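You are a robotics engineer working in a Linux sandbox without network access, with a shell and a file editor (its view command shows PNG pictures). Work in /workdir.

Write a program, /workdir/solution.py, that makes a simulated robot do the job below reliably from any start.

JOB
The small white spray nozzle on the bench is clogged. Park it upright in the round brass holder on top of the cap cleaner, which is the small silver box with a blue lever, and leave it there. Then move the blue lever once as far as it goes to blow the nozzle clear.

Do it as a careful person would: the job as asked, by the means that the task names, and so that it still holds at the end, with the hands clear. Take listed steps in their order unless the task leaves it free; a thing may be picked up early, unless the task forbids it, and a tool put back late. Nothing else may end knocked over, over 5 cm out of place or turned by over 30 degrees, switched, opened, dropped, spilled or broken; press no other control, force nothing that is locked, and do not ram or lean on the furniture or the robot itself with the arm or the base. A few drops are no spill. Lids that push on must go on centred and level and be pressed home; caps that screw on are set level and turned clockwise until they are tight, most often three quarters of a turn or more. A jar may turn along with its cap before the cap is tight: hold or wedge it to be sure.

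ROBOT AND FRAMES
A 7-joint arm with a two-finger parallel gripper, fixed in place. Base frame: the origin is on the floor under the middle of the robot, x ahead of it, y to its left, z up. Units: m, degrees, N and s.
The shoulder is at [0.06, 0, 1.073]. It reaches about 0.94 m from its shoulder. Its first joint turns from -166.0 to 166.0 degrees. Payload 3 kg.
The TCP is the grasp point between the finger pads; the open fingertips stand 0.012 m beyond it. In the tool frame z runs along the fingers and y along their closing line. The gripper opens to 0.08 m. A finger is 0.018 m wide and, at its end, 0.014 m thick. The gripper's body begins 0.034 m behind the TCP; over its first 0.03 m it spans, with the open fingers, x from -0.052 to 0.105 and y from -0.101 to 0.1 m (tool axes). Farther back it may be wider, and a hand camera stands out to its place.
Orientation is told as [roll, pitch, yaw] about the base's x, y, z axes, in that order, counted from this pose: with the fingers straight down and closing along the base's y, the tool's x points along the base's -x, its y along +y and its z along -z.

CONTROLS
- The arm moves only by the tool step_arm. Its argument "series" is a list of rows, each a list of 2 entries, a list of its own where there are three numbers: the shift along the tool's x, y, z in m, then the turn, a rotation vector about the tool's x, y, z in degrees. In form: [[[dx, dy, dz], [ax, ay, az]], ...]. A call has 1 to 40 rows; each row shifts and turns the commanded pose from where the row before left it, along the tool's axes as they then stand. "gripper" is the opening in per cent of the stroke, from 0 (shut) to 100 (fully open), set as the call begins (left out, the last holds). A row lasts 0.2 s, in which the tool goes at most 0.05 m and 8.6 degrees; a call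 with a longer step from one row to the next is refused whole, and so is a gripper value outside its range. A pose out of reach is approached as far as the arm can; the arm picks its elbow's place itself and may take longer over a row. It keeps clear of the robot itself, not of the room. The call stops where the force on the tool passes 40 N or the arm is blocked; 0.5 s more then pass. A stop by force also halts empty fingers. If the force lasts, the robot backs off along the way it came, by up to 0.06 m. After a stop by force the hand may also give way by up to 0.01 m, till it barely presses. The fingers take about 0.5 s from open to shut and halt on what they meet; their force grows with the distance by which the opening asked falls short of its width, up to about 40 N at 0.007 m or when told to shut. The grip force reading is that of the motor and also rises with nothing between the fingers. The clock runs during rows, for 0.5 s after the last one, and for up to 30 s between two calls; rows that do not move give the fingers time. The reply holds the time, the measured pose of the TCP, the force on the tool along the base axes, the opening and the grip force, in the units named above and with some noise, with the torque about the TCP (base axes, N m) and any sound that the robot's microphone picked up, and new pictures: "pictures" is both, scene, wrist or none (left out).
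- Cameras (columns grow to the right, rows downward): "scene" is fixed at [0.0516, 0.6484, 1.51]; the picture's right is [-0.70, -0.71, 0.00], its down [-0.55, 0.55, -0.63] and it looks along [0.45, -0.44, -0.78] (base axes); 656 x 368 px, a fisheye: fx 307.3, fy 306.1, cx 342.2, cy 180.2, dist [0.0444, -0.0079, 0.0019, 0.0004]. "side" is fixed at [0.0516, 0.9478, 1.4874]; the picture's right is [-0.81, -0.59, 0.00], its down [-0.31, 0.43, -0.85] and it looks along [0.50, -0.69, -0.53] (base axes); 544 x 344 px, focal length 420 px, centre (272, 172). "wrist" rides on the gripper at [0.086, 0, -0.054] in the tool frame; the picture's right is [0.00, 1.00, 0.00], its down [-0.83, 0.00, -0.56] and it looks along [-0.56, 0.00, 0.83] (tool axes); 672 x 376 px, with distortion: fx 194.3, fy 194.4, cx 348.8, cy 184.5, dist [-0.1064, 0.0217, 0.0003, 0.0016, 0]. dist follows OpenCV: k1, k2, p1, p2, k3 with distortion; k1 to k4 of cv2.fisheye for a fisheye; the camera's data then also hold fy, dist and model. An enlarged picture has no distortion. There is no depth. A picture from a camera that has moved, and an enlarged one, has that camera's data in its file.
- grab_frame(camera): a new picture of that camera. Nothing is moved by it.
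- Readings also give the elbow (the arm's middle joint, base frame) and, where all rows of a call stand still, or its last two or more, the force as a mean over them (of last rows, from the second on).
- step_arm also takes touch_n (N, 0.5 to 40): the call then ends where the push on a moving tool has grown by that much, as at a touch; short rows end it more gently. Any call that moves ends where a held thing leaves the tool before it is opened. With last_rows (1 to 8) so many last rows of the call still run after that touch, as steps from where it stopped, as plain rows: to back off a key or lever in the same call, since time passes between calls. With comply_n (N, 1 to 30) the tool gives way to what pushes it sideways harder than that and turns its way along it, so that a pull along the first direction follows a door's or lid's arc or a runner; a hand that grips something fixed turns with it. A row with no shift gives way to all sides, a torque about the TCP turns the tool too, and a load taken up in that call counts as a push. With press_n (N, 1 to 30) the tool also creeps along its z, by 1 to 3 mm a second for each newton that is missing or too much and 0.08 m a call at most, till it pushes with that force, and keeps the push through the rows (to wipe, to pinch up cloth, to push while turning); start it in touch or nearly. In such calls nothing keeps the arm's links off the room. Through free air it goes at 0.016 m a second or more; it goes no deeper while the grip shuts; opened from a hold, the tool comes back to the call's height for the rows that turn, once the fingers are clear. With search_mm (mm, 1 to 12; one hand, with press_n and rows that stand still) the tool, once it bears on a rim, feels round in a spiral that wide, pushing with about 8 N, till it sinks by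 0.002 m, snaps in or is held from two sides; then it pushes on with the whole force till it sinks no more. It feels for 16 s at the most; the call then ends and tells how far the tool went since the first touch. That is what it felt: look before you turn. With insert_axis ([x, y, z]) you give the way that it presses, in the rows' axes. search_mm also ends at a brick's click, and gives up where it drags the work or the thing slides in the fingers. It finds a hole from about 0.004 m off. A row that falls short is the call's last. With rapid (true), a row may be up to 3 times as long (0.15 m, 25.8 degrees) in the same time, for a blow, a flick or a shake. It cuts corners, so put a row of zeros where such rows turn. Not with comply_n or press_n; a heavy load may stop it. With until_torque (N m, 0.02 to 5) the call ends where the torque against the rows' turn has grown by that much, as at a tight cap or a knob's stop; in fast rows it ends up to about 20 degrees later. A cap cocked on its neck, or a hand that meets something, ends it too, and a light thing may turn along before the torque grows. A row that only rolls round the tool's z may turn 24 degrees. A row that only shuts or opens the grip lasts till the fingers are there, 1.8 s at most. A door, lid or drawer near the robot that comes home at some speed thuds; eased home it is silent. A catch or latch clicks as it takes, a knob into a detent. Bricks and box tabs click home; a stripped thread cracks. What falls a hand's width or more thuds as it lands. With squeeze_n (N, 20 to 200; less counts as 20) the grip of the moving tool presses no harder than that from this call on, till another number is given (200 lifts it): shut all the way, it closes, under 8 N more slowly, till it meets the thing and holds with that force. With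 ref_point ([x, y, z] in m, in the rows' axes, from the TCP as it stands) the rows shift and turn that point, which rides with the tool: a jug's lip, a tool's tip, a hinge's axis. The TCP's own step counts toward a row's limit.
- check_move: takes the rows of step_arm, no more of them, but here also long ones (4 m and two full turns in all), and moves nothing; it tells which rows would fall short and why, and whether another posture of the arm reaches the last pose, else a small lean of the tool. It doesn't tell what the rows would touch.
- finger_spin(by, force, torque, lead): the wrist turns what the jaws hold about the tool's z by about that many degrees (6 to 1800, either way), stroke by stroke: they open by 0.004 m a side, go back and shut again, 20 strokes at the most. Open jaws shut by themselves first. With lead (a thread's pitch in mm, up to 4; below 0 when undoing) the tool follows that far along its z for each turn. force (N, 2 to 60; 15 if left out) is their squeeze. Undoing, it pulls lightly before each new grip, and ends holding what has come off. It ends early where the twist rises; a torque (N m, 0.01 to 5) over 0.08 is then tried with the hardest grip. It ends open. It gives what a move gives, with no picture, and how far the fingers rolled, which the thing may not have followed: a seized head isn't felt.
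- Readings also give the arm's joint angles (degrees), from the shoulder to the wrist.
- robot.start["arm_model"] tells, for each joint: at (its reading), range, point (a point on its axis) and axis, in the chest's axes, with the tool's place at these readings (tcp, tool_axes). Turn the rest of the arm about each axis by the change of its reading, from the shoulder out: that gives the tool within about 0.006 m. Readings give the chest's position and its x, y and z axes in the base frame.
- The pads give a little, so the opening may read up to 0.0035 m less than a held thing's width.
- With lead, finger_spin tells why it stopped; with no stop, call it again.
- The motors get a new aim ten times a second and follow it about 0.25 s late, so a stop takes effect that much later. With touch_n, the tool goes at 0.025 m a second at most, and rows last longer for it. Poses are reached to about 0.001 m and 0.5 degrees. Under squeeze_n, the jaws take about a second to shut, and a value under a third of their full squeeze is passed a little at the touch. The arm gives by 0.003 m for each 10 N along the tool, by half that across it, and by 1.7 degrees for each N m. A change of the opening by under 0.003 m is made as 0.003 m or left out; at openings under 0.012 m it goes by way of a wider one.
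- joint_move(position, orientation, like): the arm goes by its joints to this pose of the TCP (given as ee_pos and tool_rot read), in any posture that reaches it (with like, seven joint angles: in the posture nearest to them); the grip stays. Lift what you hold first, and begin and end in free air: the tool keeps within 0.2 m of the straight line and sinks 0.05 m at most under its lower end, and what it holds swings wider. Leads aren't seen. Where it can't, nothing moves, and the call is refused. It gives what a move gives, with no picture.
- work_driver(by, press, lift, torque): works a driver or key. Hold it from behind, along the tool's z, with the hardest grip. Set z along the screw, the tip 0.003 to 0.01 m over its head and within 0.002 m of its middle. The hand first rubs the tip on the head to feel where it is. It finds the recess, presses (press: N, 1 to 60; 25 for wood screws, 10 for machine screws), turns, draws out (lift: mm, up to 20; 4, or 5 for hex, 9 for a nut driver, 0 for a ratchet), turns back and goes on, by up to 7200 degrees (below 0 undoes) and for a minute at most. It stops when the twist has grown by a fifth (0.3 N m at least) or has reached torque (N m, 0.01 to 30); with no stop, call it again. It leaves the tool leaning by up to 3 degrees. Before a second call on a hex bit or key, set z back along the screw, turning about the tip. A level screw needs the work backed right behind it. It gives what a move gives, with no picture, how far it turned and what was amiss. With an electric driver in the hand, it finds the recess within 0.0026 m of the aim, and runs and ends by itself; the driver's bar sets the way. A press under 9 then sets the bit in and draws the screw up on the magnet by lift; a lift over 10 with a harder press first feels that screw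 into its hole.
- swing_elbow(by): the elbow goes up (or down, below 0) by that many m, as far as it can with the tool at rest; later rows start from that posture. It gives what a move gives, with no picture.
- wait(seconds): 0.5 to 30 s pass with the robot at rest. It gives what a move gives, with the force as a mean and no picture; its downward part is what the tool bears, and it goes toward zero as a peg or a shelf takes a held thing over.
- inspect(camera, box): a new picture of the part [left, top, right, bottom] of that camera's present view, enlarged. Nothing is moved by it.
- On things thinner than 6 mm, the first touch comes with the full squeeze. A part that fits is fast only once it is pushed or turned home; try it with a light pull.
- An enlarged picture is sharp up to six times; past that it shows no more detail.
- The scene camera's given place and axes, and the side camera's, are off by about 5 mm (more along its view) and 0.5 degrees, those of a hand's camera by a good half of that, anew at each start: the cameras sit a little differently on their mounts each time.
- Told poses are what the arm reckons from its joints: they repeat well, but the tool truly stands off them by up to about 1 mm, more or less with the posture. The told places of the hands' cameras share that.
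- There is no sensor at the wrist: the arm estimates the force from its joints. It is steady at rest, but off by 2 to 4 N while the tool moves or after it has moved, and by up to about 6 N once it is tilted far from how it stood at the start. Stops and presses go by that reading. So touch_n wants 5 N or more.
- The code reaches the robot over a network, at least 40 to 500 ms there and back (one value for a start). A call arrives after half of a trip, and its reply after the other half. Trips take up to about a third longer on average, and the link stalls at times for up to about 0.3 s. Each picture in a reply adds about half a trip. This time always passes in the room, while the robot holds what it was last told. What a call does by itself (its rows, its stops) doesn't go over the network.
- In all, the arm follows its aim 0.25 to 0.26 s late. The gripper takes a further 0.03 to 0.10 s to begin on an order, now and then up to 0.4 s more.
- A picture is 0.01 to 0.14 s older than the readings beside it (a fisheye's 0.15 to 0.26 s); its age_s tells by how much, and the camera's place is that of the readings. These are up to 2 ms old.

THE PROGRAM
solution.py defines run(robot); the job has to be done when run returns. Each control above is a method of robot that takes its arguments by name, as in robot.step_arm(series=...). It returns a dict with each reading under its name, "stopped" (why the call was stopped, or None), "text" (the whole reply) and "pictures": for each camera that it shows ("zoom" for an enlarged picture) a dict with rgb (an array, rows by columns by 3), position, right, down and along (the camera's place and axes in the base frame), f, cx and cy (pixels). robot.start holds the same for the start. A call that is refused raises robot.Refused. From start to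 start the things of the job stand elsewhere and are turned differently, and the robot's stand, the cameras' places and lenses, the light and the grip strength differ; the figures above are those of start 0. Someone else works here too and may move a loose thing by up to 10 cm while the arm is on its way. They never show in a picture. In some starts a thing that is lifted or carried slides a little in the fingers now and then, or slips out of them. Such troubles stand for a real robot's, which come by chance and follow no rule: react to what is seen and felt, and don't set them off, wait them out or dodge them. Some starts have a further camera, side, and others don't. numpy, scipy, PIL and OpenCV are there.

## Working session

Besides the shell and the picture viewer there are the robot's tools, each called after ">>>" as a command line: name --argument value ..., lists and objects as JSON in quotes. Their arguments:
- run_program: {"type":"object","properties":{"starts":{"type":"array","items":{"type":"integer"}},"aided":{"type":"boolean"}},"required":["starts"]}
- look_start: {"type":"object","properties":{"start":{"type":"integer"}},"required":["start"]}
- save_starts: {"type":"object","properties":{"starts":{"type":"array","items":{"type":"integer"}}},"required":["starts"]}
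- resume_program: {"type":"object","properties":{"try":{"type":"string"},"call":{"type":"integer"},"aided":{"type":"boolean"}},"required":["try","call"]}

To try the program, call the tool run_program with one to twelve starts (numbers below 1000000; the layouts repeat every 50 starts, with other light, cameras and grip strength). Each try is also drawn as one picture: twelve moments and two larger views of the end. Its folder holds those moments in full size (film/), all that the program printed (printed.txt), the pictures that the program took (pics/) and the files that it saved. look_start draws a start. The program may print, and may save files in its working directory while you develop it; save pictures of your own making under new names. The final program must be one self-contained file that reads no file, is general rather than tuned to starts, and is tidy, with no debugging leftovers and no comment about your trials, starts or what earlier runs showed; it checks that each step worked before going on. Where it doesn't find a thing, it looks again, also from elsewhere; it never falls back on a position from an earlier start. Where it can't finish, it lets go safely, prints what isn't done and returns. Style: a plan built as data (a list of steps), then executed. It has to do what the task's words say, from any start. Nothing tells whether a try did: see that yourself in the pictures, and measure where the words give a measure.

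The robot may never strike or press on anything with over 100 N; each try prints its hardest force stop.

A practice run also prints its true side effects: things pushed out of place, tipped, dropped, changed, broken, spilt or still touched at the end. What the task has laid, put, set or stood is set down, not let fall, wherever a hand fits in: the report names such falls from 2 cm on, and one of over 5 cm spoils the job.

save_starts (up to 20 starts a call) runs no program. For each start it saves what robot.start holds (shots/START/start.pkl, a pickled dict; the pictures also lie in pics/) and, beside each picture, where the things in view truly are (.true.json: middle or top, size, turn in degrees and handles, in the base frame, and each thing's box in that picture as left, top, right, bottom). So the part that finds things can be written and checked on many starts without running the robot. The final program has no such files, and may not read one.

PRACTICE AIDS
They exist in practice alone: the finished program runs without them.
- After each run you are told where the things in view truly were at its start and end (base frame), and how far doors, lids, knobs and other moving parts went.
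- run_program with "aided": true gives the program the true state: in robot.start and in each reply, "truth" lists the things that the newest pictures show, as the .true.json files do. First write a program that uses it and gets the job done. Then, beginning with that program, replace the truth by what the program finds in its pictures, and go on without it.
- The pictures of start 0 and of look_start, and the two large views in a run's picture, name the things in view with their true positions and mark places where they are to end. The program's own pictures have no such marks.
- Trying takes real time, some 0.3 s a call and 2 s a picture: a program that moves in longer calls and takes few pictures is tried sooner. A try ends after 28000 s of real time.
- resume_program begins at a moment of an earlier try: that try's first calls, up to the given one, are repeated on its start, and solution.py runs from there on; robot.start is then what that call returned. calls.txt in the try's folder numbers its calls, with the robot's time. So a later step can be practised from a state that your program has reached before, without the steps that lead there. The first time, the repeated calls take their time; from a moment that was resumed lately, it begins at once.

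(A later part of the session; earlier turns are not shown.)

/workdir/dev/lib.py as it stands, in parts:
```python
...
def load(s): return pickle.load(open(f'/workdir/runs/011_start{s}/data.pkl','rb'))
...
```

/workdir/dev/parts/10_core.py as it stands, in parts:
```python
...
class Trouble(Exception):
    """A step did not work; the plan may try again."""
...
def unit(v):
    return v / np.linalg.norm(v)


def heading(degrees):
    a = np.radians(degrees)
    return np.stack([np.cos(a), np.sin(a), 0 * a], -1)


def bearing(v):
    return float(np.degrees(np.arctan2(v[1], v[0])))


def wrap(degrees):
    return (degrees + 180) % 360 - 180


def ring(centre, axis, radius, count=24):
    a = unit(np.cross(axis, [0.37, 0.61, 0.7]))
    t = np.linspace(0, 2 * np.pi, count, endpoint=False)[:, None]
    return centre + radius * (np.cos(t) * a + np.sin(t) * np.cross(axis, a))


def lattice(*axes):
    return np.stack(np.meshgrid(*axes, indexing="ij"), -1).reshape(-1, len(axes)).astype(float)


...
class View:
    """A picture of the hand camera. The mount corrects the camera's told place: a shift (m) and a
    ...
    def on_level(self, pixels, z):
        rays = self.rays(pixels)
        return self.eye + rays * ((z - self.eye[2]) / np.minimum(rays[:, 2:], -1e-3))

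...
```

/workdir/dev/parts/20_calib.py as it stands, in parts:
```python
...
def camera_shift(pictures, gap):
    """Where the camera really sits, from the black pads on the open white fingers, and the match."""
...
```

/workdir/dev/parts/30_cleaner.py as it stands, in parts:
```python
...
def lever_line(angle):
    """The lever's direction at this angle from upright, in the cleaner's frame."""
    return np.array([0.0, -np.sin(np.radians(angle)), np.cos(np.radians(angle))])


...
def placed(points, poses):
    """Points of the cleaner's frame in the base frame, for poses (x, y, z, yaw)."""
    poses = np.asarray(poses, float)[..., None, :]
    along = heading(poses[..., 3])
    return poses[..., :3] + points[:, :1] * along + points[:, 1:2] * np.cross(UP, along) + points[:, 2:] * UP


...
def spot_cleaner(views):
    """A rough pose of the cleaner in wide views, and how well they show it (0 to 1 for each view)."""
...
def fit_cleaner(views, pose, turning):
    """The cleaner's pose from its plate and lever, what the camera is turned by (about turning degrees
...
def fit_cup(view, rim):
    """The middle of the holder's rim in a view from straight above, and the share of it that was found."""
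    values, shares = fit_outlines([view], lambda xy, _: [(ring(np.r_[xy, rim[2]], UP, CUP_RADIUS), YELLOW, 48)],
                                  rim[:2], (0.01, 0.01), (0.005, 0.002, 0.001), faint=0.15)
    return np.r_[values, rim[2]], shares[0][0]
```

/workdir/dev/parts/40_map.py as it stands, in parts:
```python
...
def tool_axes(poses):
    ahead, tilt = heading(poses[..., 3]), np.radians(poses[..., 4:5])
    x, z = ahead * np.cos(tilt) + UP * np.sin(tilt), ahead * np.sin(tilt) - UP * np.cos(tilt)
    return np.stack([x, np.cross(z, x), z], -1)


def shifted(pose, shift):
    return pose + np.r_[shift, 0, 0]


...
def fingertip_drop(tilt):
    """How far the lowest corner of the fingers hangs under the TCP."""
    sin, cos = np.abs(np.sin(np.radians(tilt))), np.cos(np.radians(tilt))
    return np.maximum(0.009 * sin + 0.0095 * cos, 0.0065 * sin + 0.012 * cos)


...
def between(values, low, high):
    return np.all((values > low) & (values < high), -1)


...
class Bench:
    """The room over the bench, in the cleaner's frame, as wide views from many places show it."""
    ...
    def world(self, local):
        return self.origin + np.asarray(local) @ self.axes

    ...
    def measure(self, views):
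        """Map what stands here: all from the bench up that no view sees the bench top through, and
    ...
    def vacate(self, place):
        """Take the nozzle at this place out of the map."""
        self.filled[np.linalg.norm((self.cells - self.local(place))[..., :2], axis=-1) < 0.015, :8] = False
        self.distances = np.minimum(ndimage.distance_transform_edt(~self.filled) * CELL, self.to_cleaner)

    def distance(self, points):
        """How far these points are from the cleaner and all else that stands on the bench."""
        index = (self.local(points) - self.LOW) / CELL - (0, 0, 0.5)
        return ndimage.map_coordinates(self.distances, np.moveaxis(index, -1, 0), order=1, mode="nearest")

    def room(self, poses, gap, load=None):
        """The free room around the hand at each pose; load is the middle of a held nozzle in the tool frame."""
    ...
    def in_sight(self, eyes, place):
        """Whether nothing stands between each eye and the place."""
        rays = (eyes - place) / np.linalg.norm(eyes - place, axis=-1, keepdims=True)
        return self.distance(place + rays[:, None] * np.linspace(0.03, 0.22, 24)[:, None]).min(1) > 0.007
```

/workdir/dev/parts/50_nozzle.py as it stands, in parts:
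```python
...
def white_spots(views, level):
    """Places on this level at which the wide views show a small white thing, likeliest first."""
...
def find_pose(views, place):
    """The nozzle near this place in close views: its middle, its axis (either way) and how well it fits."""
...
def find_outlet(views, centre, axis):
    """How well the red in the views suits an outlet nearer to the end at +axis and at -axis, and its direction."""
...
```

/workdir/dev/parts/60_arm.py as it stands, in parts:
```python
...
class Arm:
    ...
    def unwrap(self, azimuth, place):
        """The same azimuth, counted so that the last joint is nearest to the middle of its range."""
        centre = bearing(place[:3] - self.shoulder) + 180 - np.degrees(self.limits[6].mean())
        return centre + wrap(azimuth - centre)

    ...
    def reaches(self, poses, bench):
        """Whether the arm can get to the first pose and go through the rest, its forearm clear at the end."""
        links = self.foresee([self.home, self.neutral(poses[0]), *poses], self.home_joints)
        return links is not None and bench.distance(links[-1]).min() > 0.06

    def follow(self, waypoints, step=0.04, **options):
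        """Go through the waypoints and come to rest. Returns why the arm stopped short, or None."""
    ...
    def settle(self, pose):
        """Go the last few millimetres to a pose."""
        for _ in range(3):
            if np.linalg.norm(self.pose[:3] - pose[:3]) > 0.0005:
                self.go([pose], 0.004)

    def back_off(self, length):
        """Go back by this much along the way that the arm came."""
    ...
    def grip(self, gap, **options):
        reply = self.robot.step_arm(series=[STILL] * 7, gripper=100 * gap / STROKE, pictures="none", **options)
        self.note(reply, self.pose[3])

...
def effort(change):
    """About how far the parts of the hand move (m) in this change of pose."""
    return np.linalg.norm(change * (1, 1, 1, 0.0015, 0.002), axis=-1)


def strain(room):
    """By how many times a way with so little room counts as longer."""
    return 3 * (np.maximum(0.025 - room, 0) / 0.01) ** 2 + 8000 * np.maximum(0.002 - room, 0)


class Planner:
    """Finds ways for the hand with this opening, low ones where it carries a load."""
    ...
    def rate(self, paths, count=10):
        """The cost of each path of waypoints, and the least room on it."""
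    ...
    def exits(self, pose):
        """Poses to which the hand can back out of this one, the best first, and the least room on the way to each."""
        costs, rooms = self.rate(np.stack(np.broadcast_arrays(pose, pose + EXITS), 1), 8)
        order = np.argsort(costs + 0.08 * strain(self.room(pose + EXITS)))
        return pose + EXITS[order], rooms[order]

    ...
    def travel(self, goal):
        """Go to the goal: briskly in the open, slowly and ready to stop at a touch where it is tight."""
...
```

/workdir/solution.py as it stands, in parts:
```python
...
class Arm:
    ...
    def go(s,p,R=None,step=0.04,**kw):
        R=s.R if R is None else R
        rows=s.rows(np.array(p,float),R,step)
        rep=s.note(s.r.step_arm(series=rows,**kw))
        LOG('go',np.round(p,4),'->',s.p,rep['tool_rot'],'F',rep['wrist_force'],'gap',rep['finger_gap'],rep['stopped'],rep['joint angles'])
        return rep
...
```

```bash
cd /workdir/dev; cat > parts/70_job.py <<'E'


# ---------------------------------------------------------------- the job

PICK_GAP, SQUEEZE = 0.026, 30
HOVER = 0.012
HAND_TILTS = np.array([-25, -18, -10, 0, 10, 18, 25, 30, 35, 40, 45])
DOCK_AZIMUTH, DOCK_TILTS = 46, (33, 41)
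SEAT = 0.0651

Nozzle = namedtuple("Nozzle", "centre top")
Grasp = namedtuple("Grasp", "pose moves")


def moves_left(rise):
    """The moves that a nozzle still needs once it is let go with its top rising by this much (the sine), and
    by how many degrees it falls over first."""
    slope = np.degrees(np.arcsin(np.clip(rise, -1, 1)))
    return 2 - np.round(slope / 90), np.abs(slope - 90 * np.round(slope / 90))


def best_release(tops):
    """For nozzles held with their tops along these tool directions: the tilt at which to set each down, and the
    moves it then needs, with a fraction added for the fall."""
    moves, fall = moves_left(tops[:, :1] * np.sin(np.radians(HAND_TILTS)) - tops[:, 2:] * np.cos(np.radians(HAND_TILTS)))
    moves = moves + fall / 60 + 9 * (fall > 27) + np.abs(HAND_TILTS - 15) / 1000
    return HAND_TILTS[np.argmin(moves, 1)], moves.min(1)


class Job:
    """What is known about the bench so far, and the steps of the job."""

    def __init__(self, robot):
        self.arm = Arm(robot)
        self.cleaner = self.bench = self.rim = None
        self.nozzle = self.last_seen = self.grasp = self.load = None
        self.spots, self.clutter, self.blocked = [], [], []
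        self.handled = self.lever_moved = False

    def planner(self):
        return Planner(self.arm, self.bench, self.arm.gap, None if self.load is None else self.load.centre)

    def over_cleaner(self, along, back, height, azimuth, tilt, reach):
        """A pose in the cleaner's frame, drawn in to this reach."""
        offset = placed(np.array([[along, back, 0.0]]), self.cleaner)[0] - self.arm.shoulder
        offset[:2] *= min(1, reach / np.linalg.norm(offset[:2]))
        place = self.arm.shoulder + offset + height * UP
        radial = bearing(offset)
        return np.r_[place, min(radial + wrap(self.cleaner[3] + 90 - radial) + azimuth - 90, radial + 355), tilt]

    def swing_to(self, pose):
        """Go to a pose high over the bench, round the robot rather than across it."""
        radial = bearing(self.arm.pose[:3] - self.arm.shoulder)
        turns = self.arm.unwrap(0.0, pose) - self.arm.unwrap(0.0, self.arm.pose)
        share = np.linspace(0, 1, 6)[1:]
        way = self.arm.pose + share[:, None] * (pose - self.arm.pose)
        radii = np.linalg.norm((np.array([self.arm.pose[:3], pose[:3]]) - self.arm.shoulder)[:, :2], axis=1)
        arc = heading(radial + share * (bearing(pose[:3] - self.arm.shoulder) - radial))
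        way[:, :2] = (self.arm.shoulder + np.interp(share, (0, 1), radii)[:, None] * arc)[:, :2]
        self.arm.go(way)

    # ------------------------------------------------------------ getting to know the bench

    def find_cleaner(self):
        arm = self.arm
        if arm.gap < STROKE - 0.002:
            arm.grip(STROKE)
        offset = arm.home[:3] - arm.shoulder
        for swing in (0, 40, 80, -40, -80):
            place = arm.shoulder + Rotation.from_rotvec(swing * UP, degrees=True).apply(offset)
            views = []
            for spin in (120, 180, 240):
                self.swing_to(np.r_[place, bearing(place - arm.shoulder) + spin, 0])
                views.append(arm.wide().picture)
            arm.mount = np.r_[camera_shift(views, arm.gap)[0], 0, 0, 0]
            self.cleaner, match = spot_cleaner([View(picture, arm.mount) for picture in views])
            if match > 0.3:
                self.swing_to(self.over_cleaner(0, -0.17, 0.32, 270, 0, 0.62))
                views = [arm.wide(), arm.close(self.cleaner[:3] + 0.04 * UP, 0.3)]
                self.cleaner, _, share = fit_cleaner(views, spot_cleaner(views[:1])[0], 0.01)
                if share > 0.35:
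                    return
        raise Trouble("the cap cleaner is not in sight")

    def survey(self):
        """Wide views of the bench from above its front and its middle, and close views of the cleaner."""
        wide, close = [], []
        stations = [(along, -0.17, 0.32, 270, 0, 0.62) for along in (0.33, 0.11, -0.11, -0.33)]
        stations += [(along, -0.03, 0.32, 450, 20, 0.7) for along in (-0.27, -0.09, 0.09, 0.27)]
        for station in stations:
            self.swing_to(self.over_cleaner(*station))
            wide.append(self.arm.wide())
            if abs(station[0]) < 0.2:
                close.append(self.arm.close(self.cleaner[:3] + 0.04 * UP, 0.27))
        self.swing_to(self.over_cleaner(-0.03, -0.03, 0.32, 408, 30, 0.75))
        self.arm.go([self.over_cleaner(-0.03, -0.03, 0.24, 408, 30, 0.78)])
        return wide + [self.arm.wide()], close + [self.arm.close(self.cleaner[:3] + 0.04 * UP, 0.27)]

    def map_bench(self):
        wide, close = self.survey()
        self.cleaner, turn, share = fit_cleaner(close + wide, self.cleaner, 0.15)
        if share < 0.35:
            raise Trouble("the cap cleaner's outline is unclear")
        self.arm.mount[3:] += turn
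        wide = [View(view.picture, self.arm.mount) for view in wide]
        self.bench = Bench(self.cleaner)
        self.bench.measure(wide)
        self.spots = self.white_things(wide)
        self.clutter = [place for place, _ in self.spots]

    def dock_pose(self, tilt, height):
        """The hand over the holder with its fingertips this high over the rim."""
        place = self.rim + (height + fingertip_drop(tilt)) * UP
        return np.r_[place, self.arm.unwrap(self.bench.yaw + DOCK_AZIMUTH, place), tilt]

    def measure_holder(self):
        self.rim = self.bench.world(CUP_RIM * UP)
        pose = self.dock_pose(35, 0)
        self.arm.grip(PICK_GAP)
        self.planner().travel(shifted(pose, -0.06 * tool_axes(pose)[:, 2]))
        rim, share = fit_cup(self.arm.close(self.rim, 0.06), self.rim)
        if share < 0.6:
            raise Trouble("the holder's rim is unclear")
        self.rim = rim

    # ------------------------------------------------------------ finding the nozzle

    def white_things(self, views):
        """Places where the views show something small and white on the bench or on the cleaner, with a score."""
        spots = []
        for level, low, high in ((0.011, (-0.62, self.bench.front - 0.01), (0.62, 0.35)),
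                                 (HOUSING[1][2] + 0.011, HOUSING[0][:2], HOUSING[1][:2])):
            spots += [(place, score) for place, score in white_spots(views, self.bench.origin[2] + level)
                      if between(self.bench.local(place)[:2], low, high)]
        return sorted(spots, key=lambda spot: -spot[1])

    def look_at(self, place, wish, distances=(0.16, 0.21, 0.27, 0.33)):
        """Go where the camera has a clear view of the place; wish(rays) is what each line of sight costs."""
        arm, planner = self.arm, self.planner()
        options = lattice(np.arange(0, 360, 15), (-15, 0, 18, 35), distances)
        poses = np.c_[np.zeros((len(options), 3)), arm.unwrap(options[:, 0], place), options[:, 1]]
        rays = tool_axes(poses) @ CAMERA_AXES[2]
        eyes = place - rays * options[:, 2:]
        poses[:, :3] = eyes - tool_axes(poses) @ CAMERA_EYE
        costs = (3 * options[:, 2] + 0.7 * effort(poses - arm.pose) + 0.1 * strain(planner.room(poses) - 0.01)
                 + 2 * ~self.bench.in_sight(eyes, place) + wish(rays))
        for i in np.argsort(costs)[:150]:
            if arm.reaches(poses[i:i + 1], self.bench):
                return planner.travel(poses[i])
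        raise Trouble("the place cannot be seen from within reach")

    def examine(self, place):
        """The nozzle, if close views from two or three sides show it at this place."""
        views = []

        def new_side(rays):
            slant = np.degrees(np.arccos(np.clip(rays @ unit(place - views[0].eye), -1, 1)))
            return 0.05 * np.maximum(42 - slant, 0)

        for wish in (lambda rays: 1 + rays[:, 2], new_side):
            self.look_at(place, wish)
            views.append(self.arm.close(place, 0.06))
        centre, axis, match = max(find_pose(views, place), key=lambda fit: fit[2])
        outlets = find_outlet(views, centre, axis)
        red, out = max(outlets.values(), key=lambda outlet: outlet[0])
        if match + min(red, 0.2) < 0.62 or abs(centre[2] - place[2]) > 0.014:
            return None
        standing = abs(axis[2]) > 0.7
        if self.handled and abs(outlets[1][0] - outlets[-1][0]) < 0.2 and out is not None:
            self.look_at(centre, lambda rays: 2 + 2 * rays @ out)
            views.append(self.arm.close(centre, 0.04))
            outlets = find_outlet(views[-1:], centre, axis)
        sign = 1 if outlets[1][0] + 0.12 * standing >= outlets[-1][0] else -1
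        return Nozzle(centre, sign * axis)

    def suspects(self):
        """Places where the nozzle may be: where it was, what is known, then what new views show."""
        if self.last_seen is not None:
            yield self.last_seen
        yield from [place for place, _ in self.spots[:8]]
        for wide_search in (False, True):
            self.arm.grip(STROKE)
            if wide_search or self.last_seen is None:
                self.planner().travel(self.over_cleaner(0, -0.17, 0.32, 270, 0, 0.62))
                views = self.survey()[0]
            else:
                views = self.look_round(self.last_seen)
            spots = [(place, score * (0.4 if any(np.linalg.norm(place - old) < 0.012 for old in self.clutter) else 1))
                     for place, score in self.white_things(views)]
            self.arm.grip(PICK_GAP)
            yield from [place for place, _ in sorted(spots, key=lambda spot: -spot[1])[:8 if wide_search else 3]]

    def look_round(self, place):
        """Wide views of this place and what is around it, from three sides."""
        views = []

        def new_side(rays):
            return 1 + rays[:, 2] + sum(6 * np.maximum(rays @ view.axes[2] - 0.8, 0) for view in views)

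        for _ in range(3):
            self.look_at(place, new_side, (0.33, 0.38))
            views.append(self.arm.wide())
        return views

    def find_nozzle(self):
        self.nozzle = None
        for place in self.suspects():
            self.nozzle = self.examine(place)
            if self.nozzle:
                self.spots, self.last_seen = [], self.nozzle.centre
                self.clutter = [old for old in self.clutter if np.linalg.norm(old - self.nozzle.centre) > 0.015]
                return self.bench.vacate(self.nozzle.centre)
        self.spots = []
        raise Trouble("the nozzle is not in sight")

    def is_parked(self):
        return bool(self.nozzle and self.load is None and self.nozzle.top[2] > 0.9 and between(
            self.nozzle.centre - self.rim - (SEAT + NOZZLE_HALF - CUP_RIM) * UP, -0.006, (0.006, 0.006, 0.0035)))

    # ------------------------------------------------------------ handling the nozzle

    def choose_grasp(self):
        """The grasp that leaves the fewest moves and has the most room, and how many moves follow it."""
        arm, planner, (centre, top) = self.arm, Planner(self.arm, self.bench, PICK_GAP), self.nozzle
        standing = abs(top[2]) > 0.7
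        azimuths = np.arange(0, 360, 5) if standing else bearing(top) + lattice(range(0, 360, 90), (-8, 0, 8)).sum(1)
        options = lattice(azimuths, HAND_TILTS, (-0.003, 0, 0.003))
        ahead, tilts = heading(options[:, 0]), options[:, 1]
        tips = centre[2] + (CUP_RIM - SEAT - NOZZLE_HALF if standing else 0.002 - NOZZLE_RADIUS)
        places = np.c_[np.tile(centre[:2], (len(options), 1)), tips + fingertip_drop(tilts)] + options[:, 2:] * ahead
        if not standing:
            places += 0.003 * (ahead @ top)[:, None] * ahead
        poses = np.c_[places, arm.unwrap(options[:, 0], centre), tilts]
        moves = best_release(top @ tool_axes(poses))[1]
        lean = np.abs(tilts - np.clip(tilts, *DOCK_TILTS))
        moves = np.where((top[2] > 0.7) & (lean < 9), lean / 20, moves)
        costs = (0.35 * moves + 40 * np.abs(options[:, 2]) + 0.1 * effort(poses - self.dock_pose(35, 0))
                 + sum(np.exp(-(effort(poses - pose) / 0.03) ** 2) for pose in self.blocked))
        if not standing:
            costs += 0.3 * np.abs(np.sin(2 * np.radians(options[:, 0] - bearing(top))))
        rooms = np.minimum(planner.room(poses), planner.room(shifted(poses, HOVER * UP)))
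        best = (np.inf, None)
        for i in np.argsort(costs + 0.04 * strain(rooms))[:400]:
            if costs[i] + 0.04 * strain(rooms[i]) > best[0]:
                break
            ways, least = planner.exits(shifted(poses[i], HOVER * UP))
            cost = costs[i] + 0.04 * strain(min(rooms[i], least[0]))
            if cost < best[0] and min(rooms[i], least[0]) > -0.009 and arm.reaches([ways[0], poses[i]], self.bench):
                best = (cost, Grasp(poses[i], int(moves[i])))
        if best[1] is None:
            raise Trouble("the hand has no room at the nozzle")
        return best[1]

    def check_place(self):
        """How far the nozzle is from where it was measured, as seen from right beside it."""
        view, (centre, top) = self.arm.close(self.nozzle.centre, 0.04), self.nozzle
        match, pixel = match_nozzle(view, centre, [top], 0.004)[0]
        seen, _, share = fit_nozzle([view], view.on_level(pixel, centre[2])[0], top, (0.002, 0.002, 0.0002, 3, 0.01))
        if (match + share) / 2 < 0.42:
            raise Trouble("the nozzle is no longer where it was")
        return (seen - centre) * (1, 1, 0)

    def take(self, grasp):
        """Close the fingers on the nozzle and lift it a little."""
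        arm = self.arm
        if abs(arm.gap - PICK_GAP) > 0.003:
            arm.grip(PICK_GAP)
        self.blocked.append(grasp.pose)
        self.planner().travel(shifted(grasp.pose, HOVER * UP))
        self.blocked.pop()
        shift = self.check_place()
        pose, self.handled = shifted(grasp.pose, shift), True
        arm.settle(shifted(pose, HOVER * UP))
        if arm.follow([pose], 0.002, touch_n=7) and effort(arm.pose - pose) > 0.003:
            self.blocked.append(grasp.pose)
            arm.back_off(HOVER)
            raise Trouble("the hand met something on its way down")
        arm.grip(0, squeeze_n=SQUEEZE)
        centre = (self.nozzle.centre + shift - arm.pose[:3]) @ arm.axes
        self.load = Nozzle(centre * (1, 0, 1), self.nozzle.top @ arm.axes)
        if not self.holds():
            raise Trouble("the fingers missed the nozzle")
        arm.go([shifted(arm.pose, HOVER * UP)], 0.004)
        self.check_load()

    def holds(self):
        return 0.01 < self.arm.gap < 0.021

    def check_load(self):
        """Look at how the nozzle sits in the fingers."""
        arm = self.arm
        if not self.holds():
            raise Trouble("the nozzle slipped out of the fingers")
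        centre, top = arm.pose[:3] + arm.axes @ self.load.centre, arm.axes @ self.load.top
        view = arm.close(centre, 0.04)
        match, pixel = match_nozzle(view, centre, [top], 0.003)[0]
        seen, axis, share = fit_nozzle([view], view.on_level(pixel, centre[2])[0], top, (0.002, 0.002, 0.0003, 3, 5))
        if (match + share) / 2 > 0.42:
            self.load = Nozzle((seen - arm.pose[:3]) @ arm.axes, self.load.top)

    def lower_and_release(self, pose, slack):
        """Lower the nozzle from above this pose till it touches, within slack of it, then let go and rise."""
        arm = self.arm
        arm.follow([shifted(pose, -0.004 * UP)], 0.0012, touch_n=6)
        if not self.holds():
            raise Trouble("the nozzle slipped out of the fingers")
        if arm.pose[2] > pose[2] + slack:
            arm.go([shifted(arm.pose, 0.006 * UP)], 0.003)
            return False
        arm.grip(PICK_GAP)
        self.last_seen, self.load, self.nozzle = arm.pose[:3] + arm.axes @ self.load.centre, None, None
        arm.go([shifted(arm.pose, 0.016 * UP)], 0.004)
        return True

    def set_down(self):
        """Set the nozzle down on an open part of the bench, turned as far toward upright as the hand can."""
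        arm, bench, planner = self.arm, self.bench, self.planner()
        tilt = best_release(self.load.top[None])[0][0]
        axes = tool_axes(np.array([0, 0, 0, 0, tilt], float))
        rise = abs(axes[2] @ self.load.top)
        depth = NOZZLE_HALF * rise + 0.0065 * np.sqrt(max(1 - rise ** 2, 0)) - axes[2] @ self.load.centre
        cells = bench.cells[::4, ::4][ndimage.binary_erosion(bench.bare, iterations=3)[::4, ::4]]
        places = bench.world(cells + max(depth, fingertip_drop(tilt)) * UP)
        costs = (np.linalg.norm(places - arm.pose[:3], axis=1) + np.linalg.norm(places - self.rim, axis=1)
                 + 12 * np.maximum(bench.front + 0.085 - cells[:, 1], 0)
                 + 12 * np.maximum(0.08 - bench.distance(places), 0))
        index = lattice(np.argsort(costs)[:30], range(0, 360, 20))
        spots = index[:, 0].astype(int)
        poses = np.c_[places[spots], arm.unwrap(index[:, 1], arm.pose), np.full(len(spots), tilt)]
        costs = costs[spots] + 0.5 * effort(poses - arm.pose) + 0.1 * strain(planner.room(poses) - 0.01)
        for i in np.argsort(costs)[:150]:
            if arm.reaches(poses[i:i + 1], bench):
                planner.travel(shifted(poses[i], HOVER * UP))
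                self.lower_and_release(poses[i], 2 * HOVER)
                return
        raise Trouble("there is no open place for the nozzle")

    def present_nozzle(self):
        """Move and turn the nozzle till it stands where the hand can take it straight to the holder."""
        for _ in range(5):
            self.grasp = self.choose_grasp()
            if self.grasp.moves == 0:
                return
            self.take(self.grasp)
            self.set_down()
            self.find_nozzle()
        raise Trouble("the nozzle does not stand free")

    def pick_up(self):
        self.take(self.grasp)

    def park(self):
        tilt = np.clip(self.arm.pose[4], *DOCK_TILTS)

        def seated():
            pose = self.dock_pose(tilt, 0)
            return shifted(pose, -(tool_axes(pose) @ self.load.centre) * (1, 1, 0))

        self.planner().travel(shifted(seated(), HOVER * UP))
        for nudge in (np.zeros(3), *ring(np.zeros(3), UP, 0.0025, 4)):
            self.check_load()
            self.arm.settle(shifted(seated(), nudge + 0.009 * UP))
            if self.lower_and_release(shifted(seated(), nudge), 0.0035):
                return
        raise Trouble("the nozzle does not go into the holder")

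    def check_parked(self):
        self.handled = False
        self.nozzle = self.examine(self.rim + (SEAT + NOZZLE_HALF - CUP_RIM) * UP)
        self.handled = True
        if not self.is_parked():
            raise Trouble("the nozzle does not stand in the holder")

    # ------------------------------------------------------------ the lever

    def at_lever(self, angle):
        """The pose at which the shut fingertips bear on the back of the lever's grip at this angle."""
        local = PIVOT + 0.115 * lever_line(angle) + 0.013 * lever_line(angle - 90) + (0, 0.008, 0.011)
        place = self.bench.world(local)
        return np.r_[place, self.arm.unwrap(self.bench.yaw + 270, place), 0]

    def work_lever(self):
        arm, end = self.arm, LEVER_REST + LEVER_TRAVEL
        arm.grip(0)
        self.planner().travel(shifted(self.at_lever(LEVER_REST - 10), 0.03 * UP))
        arm.settle(self.at_lever(LEVER_REST - 10))
        self.lever_moved = True
        arm.follow([self.at_lever(angle) for angle in np.arange(LEVER_REST - 8, end - 7, 2)], 0.005, touch_n=25)
        stopped = arm.follow([self.at_lever(angle) for angle in np.arange(end - 7, end + 9, 0.8)], 0.005, touch_n=12)
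        angles = np.arange(LEVER_REST - 10, end + 10)
        angle = angles[np.argmin([effort(self.at_lever(angle) - arm.pose) for angle in angles])]
        arm.robot.wait(seconds=1)
        arm.go([self.at_lever(angle) for angle in np.arange(angle, LEVER_REST - 11, -2)], 0.005)
        arm.go([shifted(arm.pose, 0.04 * UP)], 0.02)
        if not stopped or abs(angle - end) > 6:
            raise Trouble("the lever's stop was not felt where it should be")

    def clear_hand(self):
        self.planner().travel(self.over_cleaner(0, -0.17, 0.3, 270, 0, 0.6))

    # ------------------------------------------------------------ when a step has failed

    def let_go(self):
        """Leave the hand empty and open: set a held nozzle down, and note where one that fell may be."""
        arm = self.arm
        if self.load is not None:
            arm.grip(0, squeeze_n=SQUEEZE)
            if self.holds():
                return self.set_down()
            self.last_seen = np.r_[arm.pose[:2], self.bench.origin[2] + NOZZLE_HALF]
            self.load = self.nozzle = None
            arm.grip(PICK_GAP)
E
cat > parts/80_plan.py <<'E'


# ---------------------------------------------------------------- the plan

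Step = namedtuple("Step", "aim action after_failure needless", defaults=[None])

PLAN = [
    Step("find the cap cleaner", Job.find_cleaner, Job.find_cleaner),
    Step("map the bench", Job.map_bench, Job.find_cleaner),
    Step("measure the holder", Job.measure_holder, Job.map_bench),
    Step("find the nozzle", Job.find_nozzle, Job.find_nozzle),
    Step("stand the nozzle where it can be taken", Job.present_nozzle, Job.find_nozzle, Job.is_parked),
    Step("pick up the nozzle", Job.pick_up, Job.find_nozzle, Job.is_parked),
    Step("park the nozzle in the holder", Job.park, Job.find_nozzle, Job.is_parked),
    Step("see that the nozzle stands in the holder", Job.check_parked, Job.find_nozzle),
    Step("move the lever once to its stop", Job.work_lever, Job.work_lever, lambda job: job.lever_moved),
    Step("see that the nozzle has stayed in the holder", Job.check_parked, Job.find_nozzle),
    Step("take the hand clear", Job.clear_hand, Job.clear_hand),
]
MOST_FAILURES = 12


def attempt(robot, job, aim, action):
    try:
        action(job)
    except (Trouble, robot.Refused) as trouble:
        print(f"Could not {aim}: {trouble}.")
        return False
    return True


def run(robot):
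    job, index, failures = Job(robot), 0, 0
    while index < len(PLAN) and failures < MOST_FAILURES:
        step = PLAN[index]
        if (step.needless and step.needless(job)) or attempt(robot, job, step.aim, step.action):
            index += 1
            continue
        failures += 1
        index = [other.action for other in PLAN].index(step.after_failure)
        any(attempt(robot, job, "let go safely", Job.let_go) for _ in range(3))
    if index < len(PLAN):
        if job.bench is not None:
            attempt(robot, job, "take the hand clear", Job.clear_hand)
        print("Not done: " + "; ".join(step.aim for step in PLAN[index:]) + ".")
    else:
        print("The nozzle stands in the holder and the lever has been moved once.")
E
cat > parts/00_head.py <<'E'
"""Park the clogged spray nozzle in the cap cleaner's holder and move the cleaner's lever once to its stop.

All is found with the hand camera: the cleaner by its plate, holder and lever, the room over the bench from
wide views, the nozzle by its outline and its red outlet. The steps are listed in PLAN at the end.
"""
from collections import namedtuple

E
cat > parts/90_dev.py <<'E'


# ================= development tail
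import pickle, time, traceback
_L = open("log.txt", "w")
_T = {}
_REC = []
_S = {"t": 0}
np.set_printoptions(precision=4, suppress=True, linewidth=200)
def LOG(*a):
    print(f"[{_S['t']:6.1f}]", *a, file=_L, flush=True)
def _mm(v): return (np.asarray(v) * 1e3).round(1).tolist()
class _Robot:
    def __init__(s, r):
        s.r = r; s.start = r.start; s.Refused = r.Refused; s.n = 0; s.truth(r.start)
    def truth(s, rep):
        t = rep.get("truth")
        if t:
            _T.update({x["name"]: x for x in (t if isinstance(t, list) else t["things"])})
    def __getattr__(s, name):
        def call(**kw):
            rep = getattr(s.r, name)(**kw); s.n += 1; s.truth(rep); _S["t"] = rep.get("time_s", _S["t"])
            if name == "step_arm":
                o = {k: v for k, v in kw.items() if k not in ("series", "pictures")}
                LOG("   call", s.n, len(kw["series"]), o, rep["ee_pos"], rep["tool_rot"], "F", rep["wrist_force"], "gap", rep["finger_gap"], rep["joint angles"], rep["stopped"] or "",
                    *[l for l in rep["text"].split("\n") if "heard" in l or "short" in l])
            elif rep.get("pictures"):
                p = dict(list(rep["pictures"].values())[0]); p["rgb"] = cv2.imencode(".png", np.asarray(p["rgb"], np.uint8))[1]
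                _REC.append(dict(n=s.n, tag=_S.get("tag"), pic=p, mount=_S["job"].arm.mount.copy(), truth=_T.get("clogged nozzle")))
                LOG("   pic", len(_REC) - 1, name)
            return rep
        return call
def _wrap(owner, name, show=None):
    f = owner[name] if isinstance(owner, dict) else getattr(owner, name)
    def g(*a, **k):
        old = _S.get("tag"); t = time.process_time()
        if owner is Job: _S["tag"] = name; _S["job"] = a[0]; LOG(">", name)
        try:
            r = f(*a, **k)
        except Trouble as e:
            LOG("! ", name, e); raise
        finally:
            _S["tag"] = old
        if show:
            try: LOG("= ", name, show(r, *a), f"cpu {time.process_time() - t:.1f}")
            except Exception as e: LOG("= ", name, "??", e)
        return r
    if isinstance(owner, dict): owner[name] = g
    else: setattr(owner, name, g)
    return f, g
def _tn(c):
    t = _T.get("clogged nozzle")
    return ("err", _mm(c - t["centre"]), {k: t[k] for k in t if k in ("tilt", "size")}) if t else ""
def _loc(p): return _mm(_S["job"].bench.local(p[:3]))
def _pose(p): j = _S["job"]; return _loc(p), round(p[3] - j.bench.yaw) % 360, round(p[4])
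G = globals()
_wrap(G, "spot_cleaner", lambda r, *a: r)
_wrap(G, "fit_cleaner", lambda r, *a: r)
_wrap(G, "camera_shift", lambda r, *a: r)
_wrap(G, "fit_cup", lambda r, v, rim: (_mm(r[0] - rim), r[1], _mm(r[0] - _T["cap cleaner spigot"]["top"]) if "cap cleaner spigot" in _T else ""))
_wrap(G, "find_pose", lambda r, *a: [(_loc(c), ax.round(2).tolist(), round(m, 2), _tn(c)) for c, ax, m in r])
_wrap(G, "find_outlet", lambda r, *a: {k: (round(float(v[0]), 2), None if v[1] is None else v[1].round(1).tolist()) for k, v in r.items()})
_wrap(Planner, "way", lambda r, s, g: (_pose(r[-1]), "room", _mm(s.room(r[[0, -1]])), _mm(s.rate(r[None])[1]), "z", [int(_loc(p)[2]) for p in r]))
_map = {}
for _n, _sh in dict(find_cleaner=None, map_bench=lambda r, j: (j.bench.front, j.cleaner), measure_holder=None, find_nozzle=None, present_nozzle=None, pick_up=None, park=None,
                    check_parked=None, work_lever=None, clear_hand=None, let_go=None, take=None, set_down=None, look_round=None, survey=None,
                    examine=lambda r, j, p: (_loc(p), r and (_loc(r.centre), r.top.round(2).tolist())),
                    white_things=lambda r, *a: [(np.round(_loc(p)).astype(int).tolist(), round(float(s), 2)) for p, s in r[:6]],
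                    choose_grasp=lambda r, j: (_pose(r.pose), r.moves, _mm(j.bench.room(r.pose, PICK_GAP))),
                    check_place=lambda r, j: (_mm(r), _tn(j.nozzle.centre + r)),
                    check_load=lambda r, j: (_mm(j.load.centre), _tn(j.arm.pose[:3] + j.arm.axes @ j.load.centre)),
                    lower_and_release=lambda r, *a: r).items():
    _f, _g = _wrap(Job, _n, _sh); _map[_f] = _g
PLAN = [s._replace(action=_map[s.action], after_failure=_map[s.after_failure]) for s in PLAN]
_fit = fit_nozzle
def fit_nozzle(views, *a):
    r = _fit(views, *a)
    if len(views) == 1: LOG("   fit1", r[1].round(2), round(r[2], 2))
    return r
_match = match_nozzle
def match_nozzle(view, c, axes, span):
    r = _match(view, c, axes, span)
    if len(axes) == 1: LOG("   match1", round(r[0][0], 2))
    return r
_run = run
def run(robot):
    try:
        _run(_Robot(robot))
    except Exception:
        traceback.print_exc(); traceback.print_exc(file=_L); _L.flush()
    j = _S["job"]
    print("time", _S["t"])
    pickle.dump(dict(rec=_REC, cleaner=j.cleaner, rim=j.rim, truth=_T, filled=None if j.bench is None else np.packbits(j.bench.filled)), open("data.pkl", "wb"))
E
cat > build.sh <<'E'
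#!/bin/bash
cd /workdir/dev/parts
if [ "$1" = final ]; then cat [0-8]*.py > /workdir/solution.py; else cat [0-9]*.py > /workdir/solution.py; fi
python3 -c "import ast;ast.parse(open('/workdir/solution.py').read())" && wc -l /workdir/solution.py
E
chmod +x build.sh; cp ../solution.py old_collect.py; ./build.sh; cd ..; python3 -c "import solution"; rm -f log.txt
```

```text
1422 /workdir/solution.py
```

>>> run_program --starts '[2]' --aided true

```text
start 2: the program ran to its end; ended at 153 s after 71 calls; force stops 0; side effects: none; picture: runs/012_start2/film.png
truly, at the start (base frame, m): clogged nozzle middle [0.213, 0.491, 0.887], turned 136.0 degrees; cap cleaner spigot top [0.368, 0.537, 0.944], turned -135.0 degrees; cap cleaner air lever middle [0.412, 0.503, 0.977], turned to -0.0 degrees (shut 0.0, open 35.0); compressor switch middle [0.747, 0.28, 1.059], turned to -0.0 degrees (shut 0.0, open 50.0); clogged caps dish middle [0.377, 0.264, 0.888], turned -45.0 degrees; compressor drain valve middle [0.731, 0.236, 0.949], turned to 0.0 degrees (shut 0.0, open 90.0)
truly, at the end (base frame, m): clogged nozzle middle [0.367, 0.538, 0.951], turned -89.0 degrees; cap cleaner spigot top [0.368, 0.537, 0.944], turned -135.0 degrees; cap cleaner air lever middle [0.412, 0.503, 0.977], turned to -0.0 degrees (shut 0.0, open 35.0); ink bottle cap middle [0.099, 0.58, 1.021], turned -45.0 degrees; ink bottle middle [0.099, 0.58, 0.947], turned -45.0 degrees; ink bottle cap middle [0.042, 0.636, 1.021], turned -45.0 degrees; clogged caps dish middle [0.377, 0.264, 0.888], turned -45.0 degrees; ink mixer cup middle [0.226, 0.735, 0.975], slid to -0.0 (shut 0.0, open 0.005); ink bottle middle [0.042, 0.636, 0.947], turned -45.0 degrees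; ink mixer switch middle [0.142, 0.694, 0.906], turned to -0.0 degrees (shut 0.0, open 50.0)
truly, parts that move: cap cleaner air lever turns from 0 (shut) to 35 (open) degrees: -0 at the start, -0 to 34.4 on the way, -0 at the end; compressor switch turns from 0 (shut) to 50 (open) degrees: -0 at the start, -0 to -0 on the way, -0 at the end; compressor drain valve turns from 0 (shut) to 90 (open) degrees: 0 at the start, 0 to 0 on the way, 0 at the end; ink mixer cup slides from 0 (shut) to 5 (open) mm: -0 at the start, -0 to -0 on the way, -0 at the end; ink mixer switch turns from 0 (shut) to 50 (open) degrees: -0 at the start, -0 to -0 on the way, -0 at the end; black tint pump slides from 0 (shut) to 13 (open) mm: -0 at the start, -0 to -0 on the way, -0 at the end; blue tint pump slides from 0 (shut) to 13 (open) mm: -0 at the start, -0 to -0 on the way, -0 at the end; yellow tint pump slides from 0 (shut) to 13 (open) mm: -0 at the start, -0 to -0 on the way, -0 at the end
The nozzle stands in the holder and the lever has been moved once.
time 152.7
```

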